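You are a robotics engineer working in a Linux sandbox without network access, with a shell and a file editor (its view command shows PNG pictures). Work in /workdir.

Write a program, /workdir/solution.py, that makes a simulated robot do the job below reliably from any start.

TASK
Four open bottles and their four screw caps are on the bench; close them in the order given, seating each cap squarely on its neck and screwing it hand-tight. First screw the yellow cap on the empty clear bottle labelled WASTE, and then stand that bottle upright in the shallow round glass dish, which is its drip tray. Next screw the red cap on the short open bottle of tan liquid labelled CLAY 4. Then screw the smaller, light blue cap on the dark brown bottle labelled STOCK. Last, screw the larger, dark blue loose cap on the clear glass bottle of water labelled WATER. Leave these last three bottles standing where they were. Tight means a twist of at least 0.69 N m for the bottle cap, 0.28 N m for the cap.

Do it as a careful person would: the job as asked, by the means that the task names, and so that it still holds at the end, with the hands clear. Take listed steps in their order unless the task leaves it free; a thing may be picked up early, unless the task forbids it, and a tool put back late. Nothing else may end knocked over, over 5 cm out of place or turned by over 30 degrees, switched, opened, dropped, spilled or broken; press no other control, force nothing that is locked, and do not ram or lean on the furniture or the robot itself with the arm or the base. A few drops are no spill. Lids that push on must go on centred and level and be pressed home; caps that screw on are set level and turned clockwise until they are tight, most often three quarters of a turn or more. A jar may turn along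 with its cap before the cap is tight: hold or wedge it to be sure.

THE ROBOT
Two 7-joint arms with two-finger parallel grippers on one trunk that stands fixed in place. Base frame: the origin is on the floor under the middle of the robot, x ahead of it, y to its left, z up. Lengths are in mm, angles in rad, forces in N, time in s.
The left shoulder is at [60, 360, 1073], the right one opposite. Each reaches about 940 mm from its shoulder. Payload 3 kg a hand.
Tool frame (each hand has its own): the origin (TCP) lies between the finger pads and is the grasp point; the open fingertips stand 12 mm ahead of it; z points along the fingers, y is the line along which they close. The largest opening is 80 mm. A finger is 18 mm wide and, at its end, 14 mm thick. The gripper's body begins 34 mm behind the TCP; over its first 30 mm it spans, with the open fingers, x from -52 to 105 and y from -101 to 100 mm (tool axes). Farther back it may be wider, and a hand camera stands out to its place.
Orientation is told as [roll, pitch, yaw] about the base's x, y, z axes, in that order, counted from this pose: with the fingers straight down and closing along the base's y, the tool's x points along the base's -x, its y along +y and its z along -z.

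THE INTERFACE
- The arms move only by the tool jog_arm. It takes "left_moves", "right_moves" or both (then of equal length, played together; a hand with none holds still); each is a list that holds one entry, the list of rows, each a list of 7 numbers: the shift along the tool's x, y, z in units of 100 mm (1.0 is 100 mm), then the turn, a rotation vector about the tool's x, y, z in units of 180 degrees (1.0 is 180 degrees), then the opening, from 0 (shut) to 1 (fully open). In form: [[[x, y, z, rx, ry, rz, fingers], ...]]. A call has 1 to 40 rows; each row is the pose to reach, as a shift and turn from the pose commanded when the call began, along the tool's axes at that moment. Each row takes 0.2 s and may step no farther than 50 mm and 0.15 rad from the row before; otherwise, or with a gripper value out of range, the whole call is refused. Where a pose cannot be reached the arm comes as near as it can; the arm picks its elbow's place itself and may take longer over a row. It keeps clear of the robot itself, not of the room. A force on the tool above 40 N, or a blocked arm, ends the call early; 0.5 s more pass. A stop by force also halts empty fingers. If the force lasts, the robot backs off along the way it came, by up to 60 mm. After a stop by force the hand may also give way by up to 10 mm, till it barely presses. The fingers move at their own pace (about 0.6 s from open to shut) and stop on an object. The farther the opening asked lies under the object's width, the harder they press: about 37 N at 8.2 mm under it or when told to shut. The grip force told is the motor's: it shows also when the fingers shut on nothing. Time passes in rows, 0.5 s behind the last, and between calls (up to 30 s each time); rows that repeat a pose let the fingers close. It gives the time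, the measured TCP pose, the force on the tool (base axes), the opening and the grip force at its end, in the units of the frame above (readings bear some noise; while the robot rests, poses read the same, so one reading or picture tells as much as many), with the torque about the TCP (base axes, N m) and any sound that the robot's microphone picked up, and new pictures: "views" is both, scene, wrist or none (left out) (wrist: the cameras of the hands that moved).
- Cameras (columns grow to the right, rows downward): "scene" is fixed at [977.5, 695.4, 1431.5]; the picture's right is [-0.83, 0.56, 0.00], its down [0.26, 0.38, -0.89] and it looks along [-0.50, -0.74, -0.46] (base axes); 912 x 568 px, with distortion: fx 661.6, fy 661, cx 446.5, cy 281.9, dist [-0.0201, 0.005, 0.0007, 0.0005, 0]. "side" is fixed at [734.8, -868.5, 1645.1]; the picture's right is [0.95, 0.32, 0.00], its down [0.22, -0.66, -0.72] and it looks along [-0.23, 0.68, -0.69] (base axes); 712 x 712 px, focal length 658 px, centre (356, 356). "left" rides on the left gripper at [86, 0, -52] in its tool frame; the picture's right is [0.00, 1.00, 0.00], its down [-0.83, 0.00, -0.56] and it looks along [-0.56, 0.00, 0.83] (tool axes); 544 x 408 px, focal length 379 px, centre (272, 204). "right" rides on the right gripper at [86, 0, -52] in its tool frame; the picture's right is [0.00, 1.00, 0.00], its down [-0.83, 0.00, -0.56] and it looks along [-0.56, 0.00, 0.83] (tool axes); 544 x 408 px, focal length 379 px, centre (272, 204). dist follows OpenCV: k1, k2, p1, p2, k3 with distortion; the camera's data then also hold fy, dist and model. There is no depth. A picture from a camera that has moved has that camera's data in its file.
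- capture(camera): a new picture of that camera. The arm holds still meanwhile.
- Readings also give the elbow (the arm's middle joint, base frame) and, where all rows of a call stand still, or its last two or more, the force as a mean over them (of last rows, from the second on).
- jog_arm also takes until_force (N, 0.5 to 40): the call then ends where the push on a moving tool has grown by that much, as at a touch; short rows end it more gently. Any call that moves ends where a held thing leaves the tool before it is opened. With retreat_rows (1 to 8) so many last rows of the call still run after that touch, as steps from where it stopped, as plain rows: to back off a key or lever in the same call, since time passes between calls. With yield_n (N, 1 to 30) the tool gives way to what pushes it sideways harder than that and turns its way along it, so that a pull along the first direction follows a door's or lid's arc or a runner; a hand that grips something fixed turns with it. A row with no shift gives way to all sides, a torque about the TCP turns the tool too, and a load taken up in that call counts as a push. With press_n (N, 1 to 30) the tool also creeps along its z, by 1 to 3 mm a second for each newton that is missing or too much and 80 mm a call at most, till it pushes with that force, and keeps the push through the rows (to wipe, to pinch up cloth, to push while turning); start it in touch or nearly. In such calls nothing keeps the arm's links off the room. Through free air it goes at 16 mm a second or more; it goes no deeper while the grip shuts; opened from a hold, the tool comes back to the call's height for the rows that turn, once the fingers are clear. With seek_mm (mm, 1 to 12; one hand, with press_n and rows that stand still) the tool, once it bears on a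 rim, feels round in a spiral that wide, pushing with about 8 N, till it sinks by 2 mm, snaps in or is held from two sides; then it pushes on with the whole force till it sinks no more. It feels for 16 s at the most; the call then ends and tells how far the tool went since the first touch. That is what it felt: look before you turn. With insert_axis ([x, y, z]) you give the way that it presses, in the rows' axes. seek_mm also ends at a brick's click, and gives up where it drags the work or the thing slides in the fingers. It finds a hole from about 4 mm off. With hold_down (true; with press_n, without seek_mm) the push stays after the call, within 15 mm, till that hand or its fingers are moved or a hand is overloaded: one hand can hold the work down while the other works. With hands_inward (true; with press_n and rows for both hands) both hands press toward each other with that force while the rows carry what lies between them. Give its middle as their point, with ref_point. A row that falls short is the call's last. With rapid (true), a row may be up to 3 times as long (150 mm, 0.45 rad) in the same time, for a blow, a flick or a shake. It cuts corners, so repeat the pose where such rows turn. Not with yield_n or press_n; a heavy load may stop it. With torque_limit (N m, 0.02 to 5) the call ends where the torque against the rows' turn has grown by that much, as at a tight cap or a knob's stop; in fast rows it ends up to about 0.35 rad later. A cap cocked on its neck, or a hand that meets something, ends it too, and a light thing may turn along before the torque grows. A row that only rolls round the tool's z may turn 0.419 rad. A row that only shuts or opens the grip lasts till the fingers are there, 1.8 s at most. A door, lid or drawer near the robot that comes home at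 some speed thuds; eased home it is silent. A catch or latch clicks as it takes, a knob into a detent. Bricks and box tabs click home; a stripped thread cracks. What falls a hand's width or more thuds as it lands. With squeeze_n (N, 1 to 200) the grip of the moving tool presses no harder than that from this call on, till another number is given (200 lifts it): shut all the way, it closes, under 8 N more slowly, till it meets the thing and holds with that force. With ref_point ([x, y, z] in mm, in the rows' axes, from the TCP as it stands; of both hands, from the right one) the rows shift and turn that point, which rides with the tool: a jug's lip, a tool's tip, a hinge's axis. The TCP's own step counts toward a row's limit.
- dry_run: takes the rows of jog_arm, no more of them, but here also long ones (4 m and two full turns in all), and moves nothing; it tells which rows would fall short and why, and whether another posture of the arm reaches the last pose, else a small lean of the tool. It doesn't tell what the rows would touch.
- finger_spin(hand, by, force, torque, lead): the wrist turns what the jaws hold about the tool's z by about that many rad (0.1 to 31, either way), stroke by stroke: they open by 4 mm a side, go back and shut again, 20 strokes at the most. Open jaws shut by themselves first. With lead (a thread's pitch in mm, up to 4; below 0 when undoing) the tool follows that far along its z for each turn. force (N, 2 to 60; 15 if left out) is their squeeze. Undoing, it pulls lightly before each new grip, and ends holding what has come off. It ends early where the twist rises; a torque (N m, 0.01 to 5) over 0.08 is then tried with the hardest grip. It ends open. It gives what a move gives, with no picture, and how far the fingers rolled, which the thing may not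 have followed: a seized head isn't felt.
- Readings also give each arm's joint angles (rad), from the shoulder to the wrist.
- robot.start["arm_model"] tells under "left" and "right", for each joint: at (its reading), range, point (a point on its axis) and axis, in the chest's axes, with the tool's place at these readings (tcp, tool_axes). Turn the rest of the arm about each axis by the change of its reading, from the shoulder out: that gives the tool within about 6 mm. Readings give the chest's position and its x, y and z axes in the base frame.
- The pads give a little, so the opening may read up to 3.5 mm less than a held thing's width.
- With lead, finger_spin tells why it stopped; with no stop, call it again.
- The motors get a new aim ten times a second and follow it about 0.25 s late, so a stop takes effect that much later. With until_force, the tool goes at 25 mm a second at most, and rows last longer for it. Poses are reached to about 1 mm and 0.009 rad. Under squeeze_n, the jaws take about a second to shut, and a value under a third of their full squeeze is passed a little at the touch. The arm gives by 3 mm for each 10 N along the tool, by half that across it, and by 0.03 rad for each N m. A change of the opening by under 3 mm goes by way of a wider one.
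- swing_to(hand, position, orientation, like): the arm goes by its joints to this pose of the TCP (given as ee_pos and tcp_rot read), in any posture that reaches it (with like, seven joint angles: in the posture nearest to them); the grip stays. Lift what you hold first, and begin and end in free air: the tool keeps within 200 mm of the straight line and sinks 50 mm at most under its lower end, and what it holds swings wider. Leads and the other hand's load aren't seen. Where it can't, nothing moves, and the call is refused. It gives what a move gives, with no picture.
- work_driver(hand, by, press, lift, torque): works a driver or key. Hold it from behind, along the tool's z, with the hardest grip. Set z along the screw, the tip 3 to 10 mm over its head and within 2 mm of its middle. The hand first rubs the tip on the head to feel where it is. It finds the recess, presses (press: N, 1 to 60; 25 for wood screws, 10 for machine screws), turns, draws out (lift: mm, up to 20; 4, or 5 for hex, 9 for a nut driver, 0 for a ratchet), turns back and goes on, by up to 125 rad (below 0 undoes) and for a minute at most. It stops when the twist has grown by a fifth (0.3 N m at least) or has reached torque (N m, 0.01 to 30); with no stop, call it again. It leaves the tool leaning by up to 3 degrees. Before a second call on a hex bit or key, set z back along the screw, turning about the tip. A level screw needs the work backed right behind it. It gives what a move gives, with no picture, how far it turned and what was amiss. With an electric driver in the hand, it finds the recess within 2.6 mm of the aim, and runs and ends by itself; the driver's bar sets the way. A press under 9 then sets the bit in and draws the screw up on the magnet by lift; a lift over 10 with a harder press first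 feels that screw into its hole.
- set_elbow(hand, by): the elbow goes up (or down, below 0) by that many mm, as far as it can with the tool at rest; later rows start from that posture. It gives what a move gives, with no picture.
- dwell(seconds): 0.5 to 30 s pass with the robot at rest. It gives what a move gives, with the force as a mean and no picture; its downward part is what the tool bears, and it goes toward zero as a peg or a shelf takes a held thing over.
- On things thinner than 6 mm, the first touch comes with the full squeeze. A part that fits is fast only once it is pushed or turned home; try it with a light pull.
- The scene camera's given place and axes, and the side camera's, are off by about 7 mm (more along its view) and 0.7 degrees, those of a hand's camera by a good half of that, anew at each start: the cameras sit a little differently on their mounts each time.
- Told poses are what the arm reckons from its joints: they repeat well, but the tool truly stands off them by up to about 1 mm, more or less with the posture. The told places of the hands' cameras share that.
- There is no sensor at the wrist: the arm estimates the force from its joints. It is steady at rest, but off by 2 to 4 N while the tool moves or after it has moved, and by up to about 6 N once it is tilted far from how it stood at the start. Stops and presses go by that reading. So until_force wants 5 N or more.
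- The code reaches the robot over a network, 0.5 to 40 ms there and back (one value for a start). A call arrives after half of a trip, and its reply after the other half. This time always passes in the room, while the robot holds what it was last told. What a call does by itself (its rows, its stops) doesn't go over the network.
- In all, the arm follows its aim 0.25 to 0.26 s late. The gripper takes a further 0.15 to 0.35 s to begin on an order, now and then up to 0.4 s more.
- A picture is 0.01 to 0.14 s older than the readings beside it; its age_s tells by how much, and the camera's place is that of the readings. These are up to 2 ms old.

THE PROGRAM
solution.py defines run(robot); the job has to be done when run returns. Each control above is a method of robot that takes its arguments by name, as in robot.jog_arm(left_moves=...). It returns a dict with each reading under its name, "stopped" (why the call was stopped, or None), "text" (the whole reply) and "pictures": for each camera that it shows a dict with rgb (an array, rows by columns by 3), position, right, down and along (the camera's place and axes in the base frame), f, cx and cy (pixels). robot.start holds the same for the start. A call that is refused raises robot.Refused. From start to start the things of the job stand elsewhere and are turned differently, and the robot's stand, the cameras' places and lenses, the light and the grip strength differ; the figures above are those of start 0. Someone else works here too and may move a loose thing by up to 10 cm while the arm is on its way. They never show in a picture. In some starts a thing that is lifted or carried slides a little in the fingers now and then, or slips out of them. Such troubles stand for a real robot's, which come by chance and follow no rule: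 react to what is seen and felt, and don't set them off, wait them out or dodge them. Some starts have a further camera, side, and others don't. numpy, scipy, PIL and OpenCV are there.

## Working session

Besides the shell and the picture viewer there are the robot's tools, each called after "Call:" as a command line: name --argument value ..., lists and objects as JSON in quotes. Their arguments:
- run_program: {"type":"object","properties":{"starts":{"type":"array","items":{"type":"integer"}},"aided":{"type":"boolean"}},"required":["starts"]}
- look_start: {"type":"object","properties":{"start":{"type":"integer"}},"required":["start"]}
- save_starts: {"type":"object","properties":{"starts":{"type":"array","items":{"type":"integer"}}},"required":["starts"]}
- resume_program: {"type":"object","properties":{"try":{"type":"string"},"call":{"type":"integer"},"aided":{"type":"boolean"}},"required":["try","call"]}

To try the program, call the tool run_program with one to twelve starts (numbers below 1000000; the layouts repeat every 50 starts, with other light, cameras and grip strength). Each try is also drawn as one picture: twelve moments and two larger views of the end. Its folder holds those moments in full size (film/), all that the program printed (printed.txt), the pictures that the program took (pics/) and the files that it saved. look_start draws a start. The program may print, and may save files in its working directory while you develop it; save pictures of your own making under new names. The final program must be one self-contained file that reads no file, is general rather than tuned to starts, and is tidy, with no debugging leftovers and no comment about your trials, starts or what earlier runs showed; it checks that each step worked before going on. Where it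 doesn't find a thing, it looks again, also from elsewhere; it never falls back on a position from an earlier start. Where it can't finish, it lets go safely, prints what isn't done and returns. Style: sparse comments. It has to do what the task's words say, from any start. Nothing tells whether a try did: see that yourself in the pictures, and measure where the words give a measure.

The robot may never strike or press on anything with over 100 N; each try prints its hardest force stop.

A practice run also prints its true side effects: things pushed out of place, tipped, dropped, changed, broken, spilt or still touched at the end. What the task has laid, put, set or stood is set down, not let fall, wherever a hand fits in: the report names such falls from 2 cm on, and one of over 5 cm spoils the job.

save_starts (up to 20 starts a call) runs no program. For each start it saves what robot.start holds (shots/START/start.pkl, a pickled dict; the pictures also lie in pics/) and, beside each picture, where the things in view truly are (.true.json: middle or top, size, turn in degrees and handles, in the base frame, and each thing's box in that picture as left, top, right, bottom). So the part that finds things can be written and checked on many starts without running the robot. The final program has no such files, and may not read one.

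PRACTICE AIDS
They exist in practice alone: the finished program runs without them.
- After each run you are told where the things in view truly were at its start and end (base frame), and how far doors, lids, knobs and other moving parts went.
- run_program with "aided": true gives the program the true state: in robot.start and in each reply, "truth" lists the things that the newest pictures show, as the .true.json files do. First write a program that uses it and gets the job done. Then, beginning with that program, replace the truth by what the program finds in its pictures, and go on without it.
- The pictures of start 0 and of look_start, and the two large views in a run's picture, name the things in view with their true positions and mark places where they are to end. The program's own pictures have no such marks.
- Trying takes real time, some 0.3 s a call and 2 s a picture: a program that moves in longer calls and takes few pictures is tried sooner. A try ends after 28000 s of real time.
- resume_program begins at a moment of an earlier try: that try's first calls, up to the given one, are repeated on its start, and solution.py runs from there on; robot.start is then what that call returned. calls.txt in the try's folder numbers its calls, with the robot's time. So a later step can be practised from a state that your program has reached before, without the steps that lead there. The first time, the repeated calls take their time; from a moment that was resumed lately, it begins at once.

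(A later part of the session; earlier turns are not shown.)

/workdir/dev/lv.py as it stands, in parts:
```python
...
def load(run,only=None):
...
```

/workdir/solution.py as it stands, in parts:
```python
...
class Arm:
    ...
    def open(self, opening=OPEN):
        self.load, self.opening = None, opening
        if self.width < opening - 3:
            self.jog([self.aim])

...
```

```bash
cd /workdir && sed -n 1,50p solution.py; python3 - <<E
import json,numpy as np
for n in ('039','042'):
    d=json.load(open(f'runs/047_start5822/pics/{n}_left.json'))
    pos=np.array(d['position']);r=np.array(d['right']);dn=np.array(d['down']);al=np.array(d['along'])
    for name,p in (('old',(582,114,1036)),('new',(645,132,1036))):
        v=np.array(p)-pos
        print(n,name,np.round([(d['cx']+d['f']*v@r/(v@al))/2,(d['cy']+d['f']*v@dn/(v@al))/2]))
E
grep -nE "open\(|pickle|imwrite|\.save\(|truth|import " solution.py; python3 dev/lint.py; cmp solution.py runs/047_start5822/solution.py && echo "same as the tried file"
```

```text
"""Screws four caps on four bottles and stands the waste bottle in its dish."""
import heapq
import itertools
import math
from collections import namedtuple

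import cv2
import numpy as np
from scipy import ndimage
from scipy.optimize import least_squares
from scipy.spatial import cKDTree
from scipy.spatial.transform import Rotation as Rot

BENCH = 900.0
UP = np.array([0.0, 0.0, 1.0])
TOOL_DOWN = np.diag([-1.0, 1.0, -1.0])

# Things are bodies of revolution. A profile lists (radius, height); a single pair is a visible ring.
# A colour is a box of log(red / green), log(blue / green) and brightness, against the bench's grey.
# thread is the level at which a cap's rim meets a bottle's thread.
Kind = namedtuple('Kind', 'radius height colour body neck ring thread', defaults=(None, None, None))
GLASS = [(33.5, 0.6), (35.0, 5.0), (34.9, 96.5), (32.6, 100.0), (29.3, 107.0)]
GLASS_NECK = [(21.6, 120.0), (20.6, 140.1)]
WIDE_CAP = [(28.5, 0.0), (27.0, 21.0), (25.4, 25.7)]
KINDS = {
    'yellow cap': Kind(28.5, 26, ((0.0, 0.3), (-4.0, -0.55), (0.2, 9)), WIDE_CAP),
    'red cap': Kind(28.5, 31, ((0.45, 4.0), (-0.08, 0.5), (0.15, 9)), [(28.4, 0.1), (27.0, 26.0), (25.3, 30.7)]),
    'light blue cap': Kind(23.5, 26, ((-0.45, -0.08), (0.25, 0.66), (0.25, 9)), [(23.7, 0.4), (23.6, 25.1)]),
    'dark blue cap': Kind(28.5, 26, ((-0.8, 0.0), (0.55, 4.0), (0.15, 9)), WIDE_CAP),
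    'CLAY 4 bottle': Kind(32, 114, ((0.07, 0.28), (-0.42, -0.09), (0.4, 9)),
                          [(29.2, 3.8), (30.0, 5.3), (29.3, 68.6), (27.9, 73.9)],
                          [(21.8, 96.0), (20.6, 114.3)], [(18.7, 92.2)], 89.7),
    'STOCK bottle': Kind(35, 136, ((0.04, 1.0), (-0.15, 0.15), (0.0, 0.42)),
                         [(33.9, 2.5), (35.0, 4.9), (34.7, 85.6), (32.6, 93.0)],
                         [(18.3, 112.0), (18.3, 136.1)], None, 120.4),
    'WASTE bottle': Kind(35, 140, ((-0.2, -0.04), (-0.09, -0.012), (0.2, 1.3)), GLASS, GLASS_NECK, None, 121),
    'WATER bottle': Kind(35, 140, ((-0.2, -0.035), (-0.02, 0.05), (0.3, 1.6)), GLASS, GLASS_NECK, [(32.8, 77.1)], 121),
    'dish': Kind(44, 14, None, None, None, [(43.4, 12.5)]),
}


def unit(v):
    return v / np.maximum(np.linalg.norm(v, axis=-1, keepdims=True), 1e-9)


def dot(a, b):
    return (a * b).sum(-1)


def wrap(a):
039 old [243.  46.]
039 new [230. -20.]
042 old [136. 116.]
042 new [67. 48.]
2:import heapq
3:import itertools
4:import math
5:from collections import namedtuple
7:import cv2
8:import numpy as np
9:from scipy import ndimage
10:from scipy.optimize import least_squares
11:from scipy.spatial import cKDTree
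12:from scipy.spatial.transform import Rotation as Rot
1214:    def open(self, opening=OPEN):
1525:        arm.open(AJAR)
1608:        taker.open()
1613:            giver.open()
1619:                taker.open()
1718:            arm.open(AJAR)
1795:        arm.open()
1810:        arm.open()
1846:            arm.open(AJAR)
unused local refine mount
unused local refine mount
unused attrs set()
same as the tried file
```

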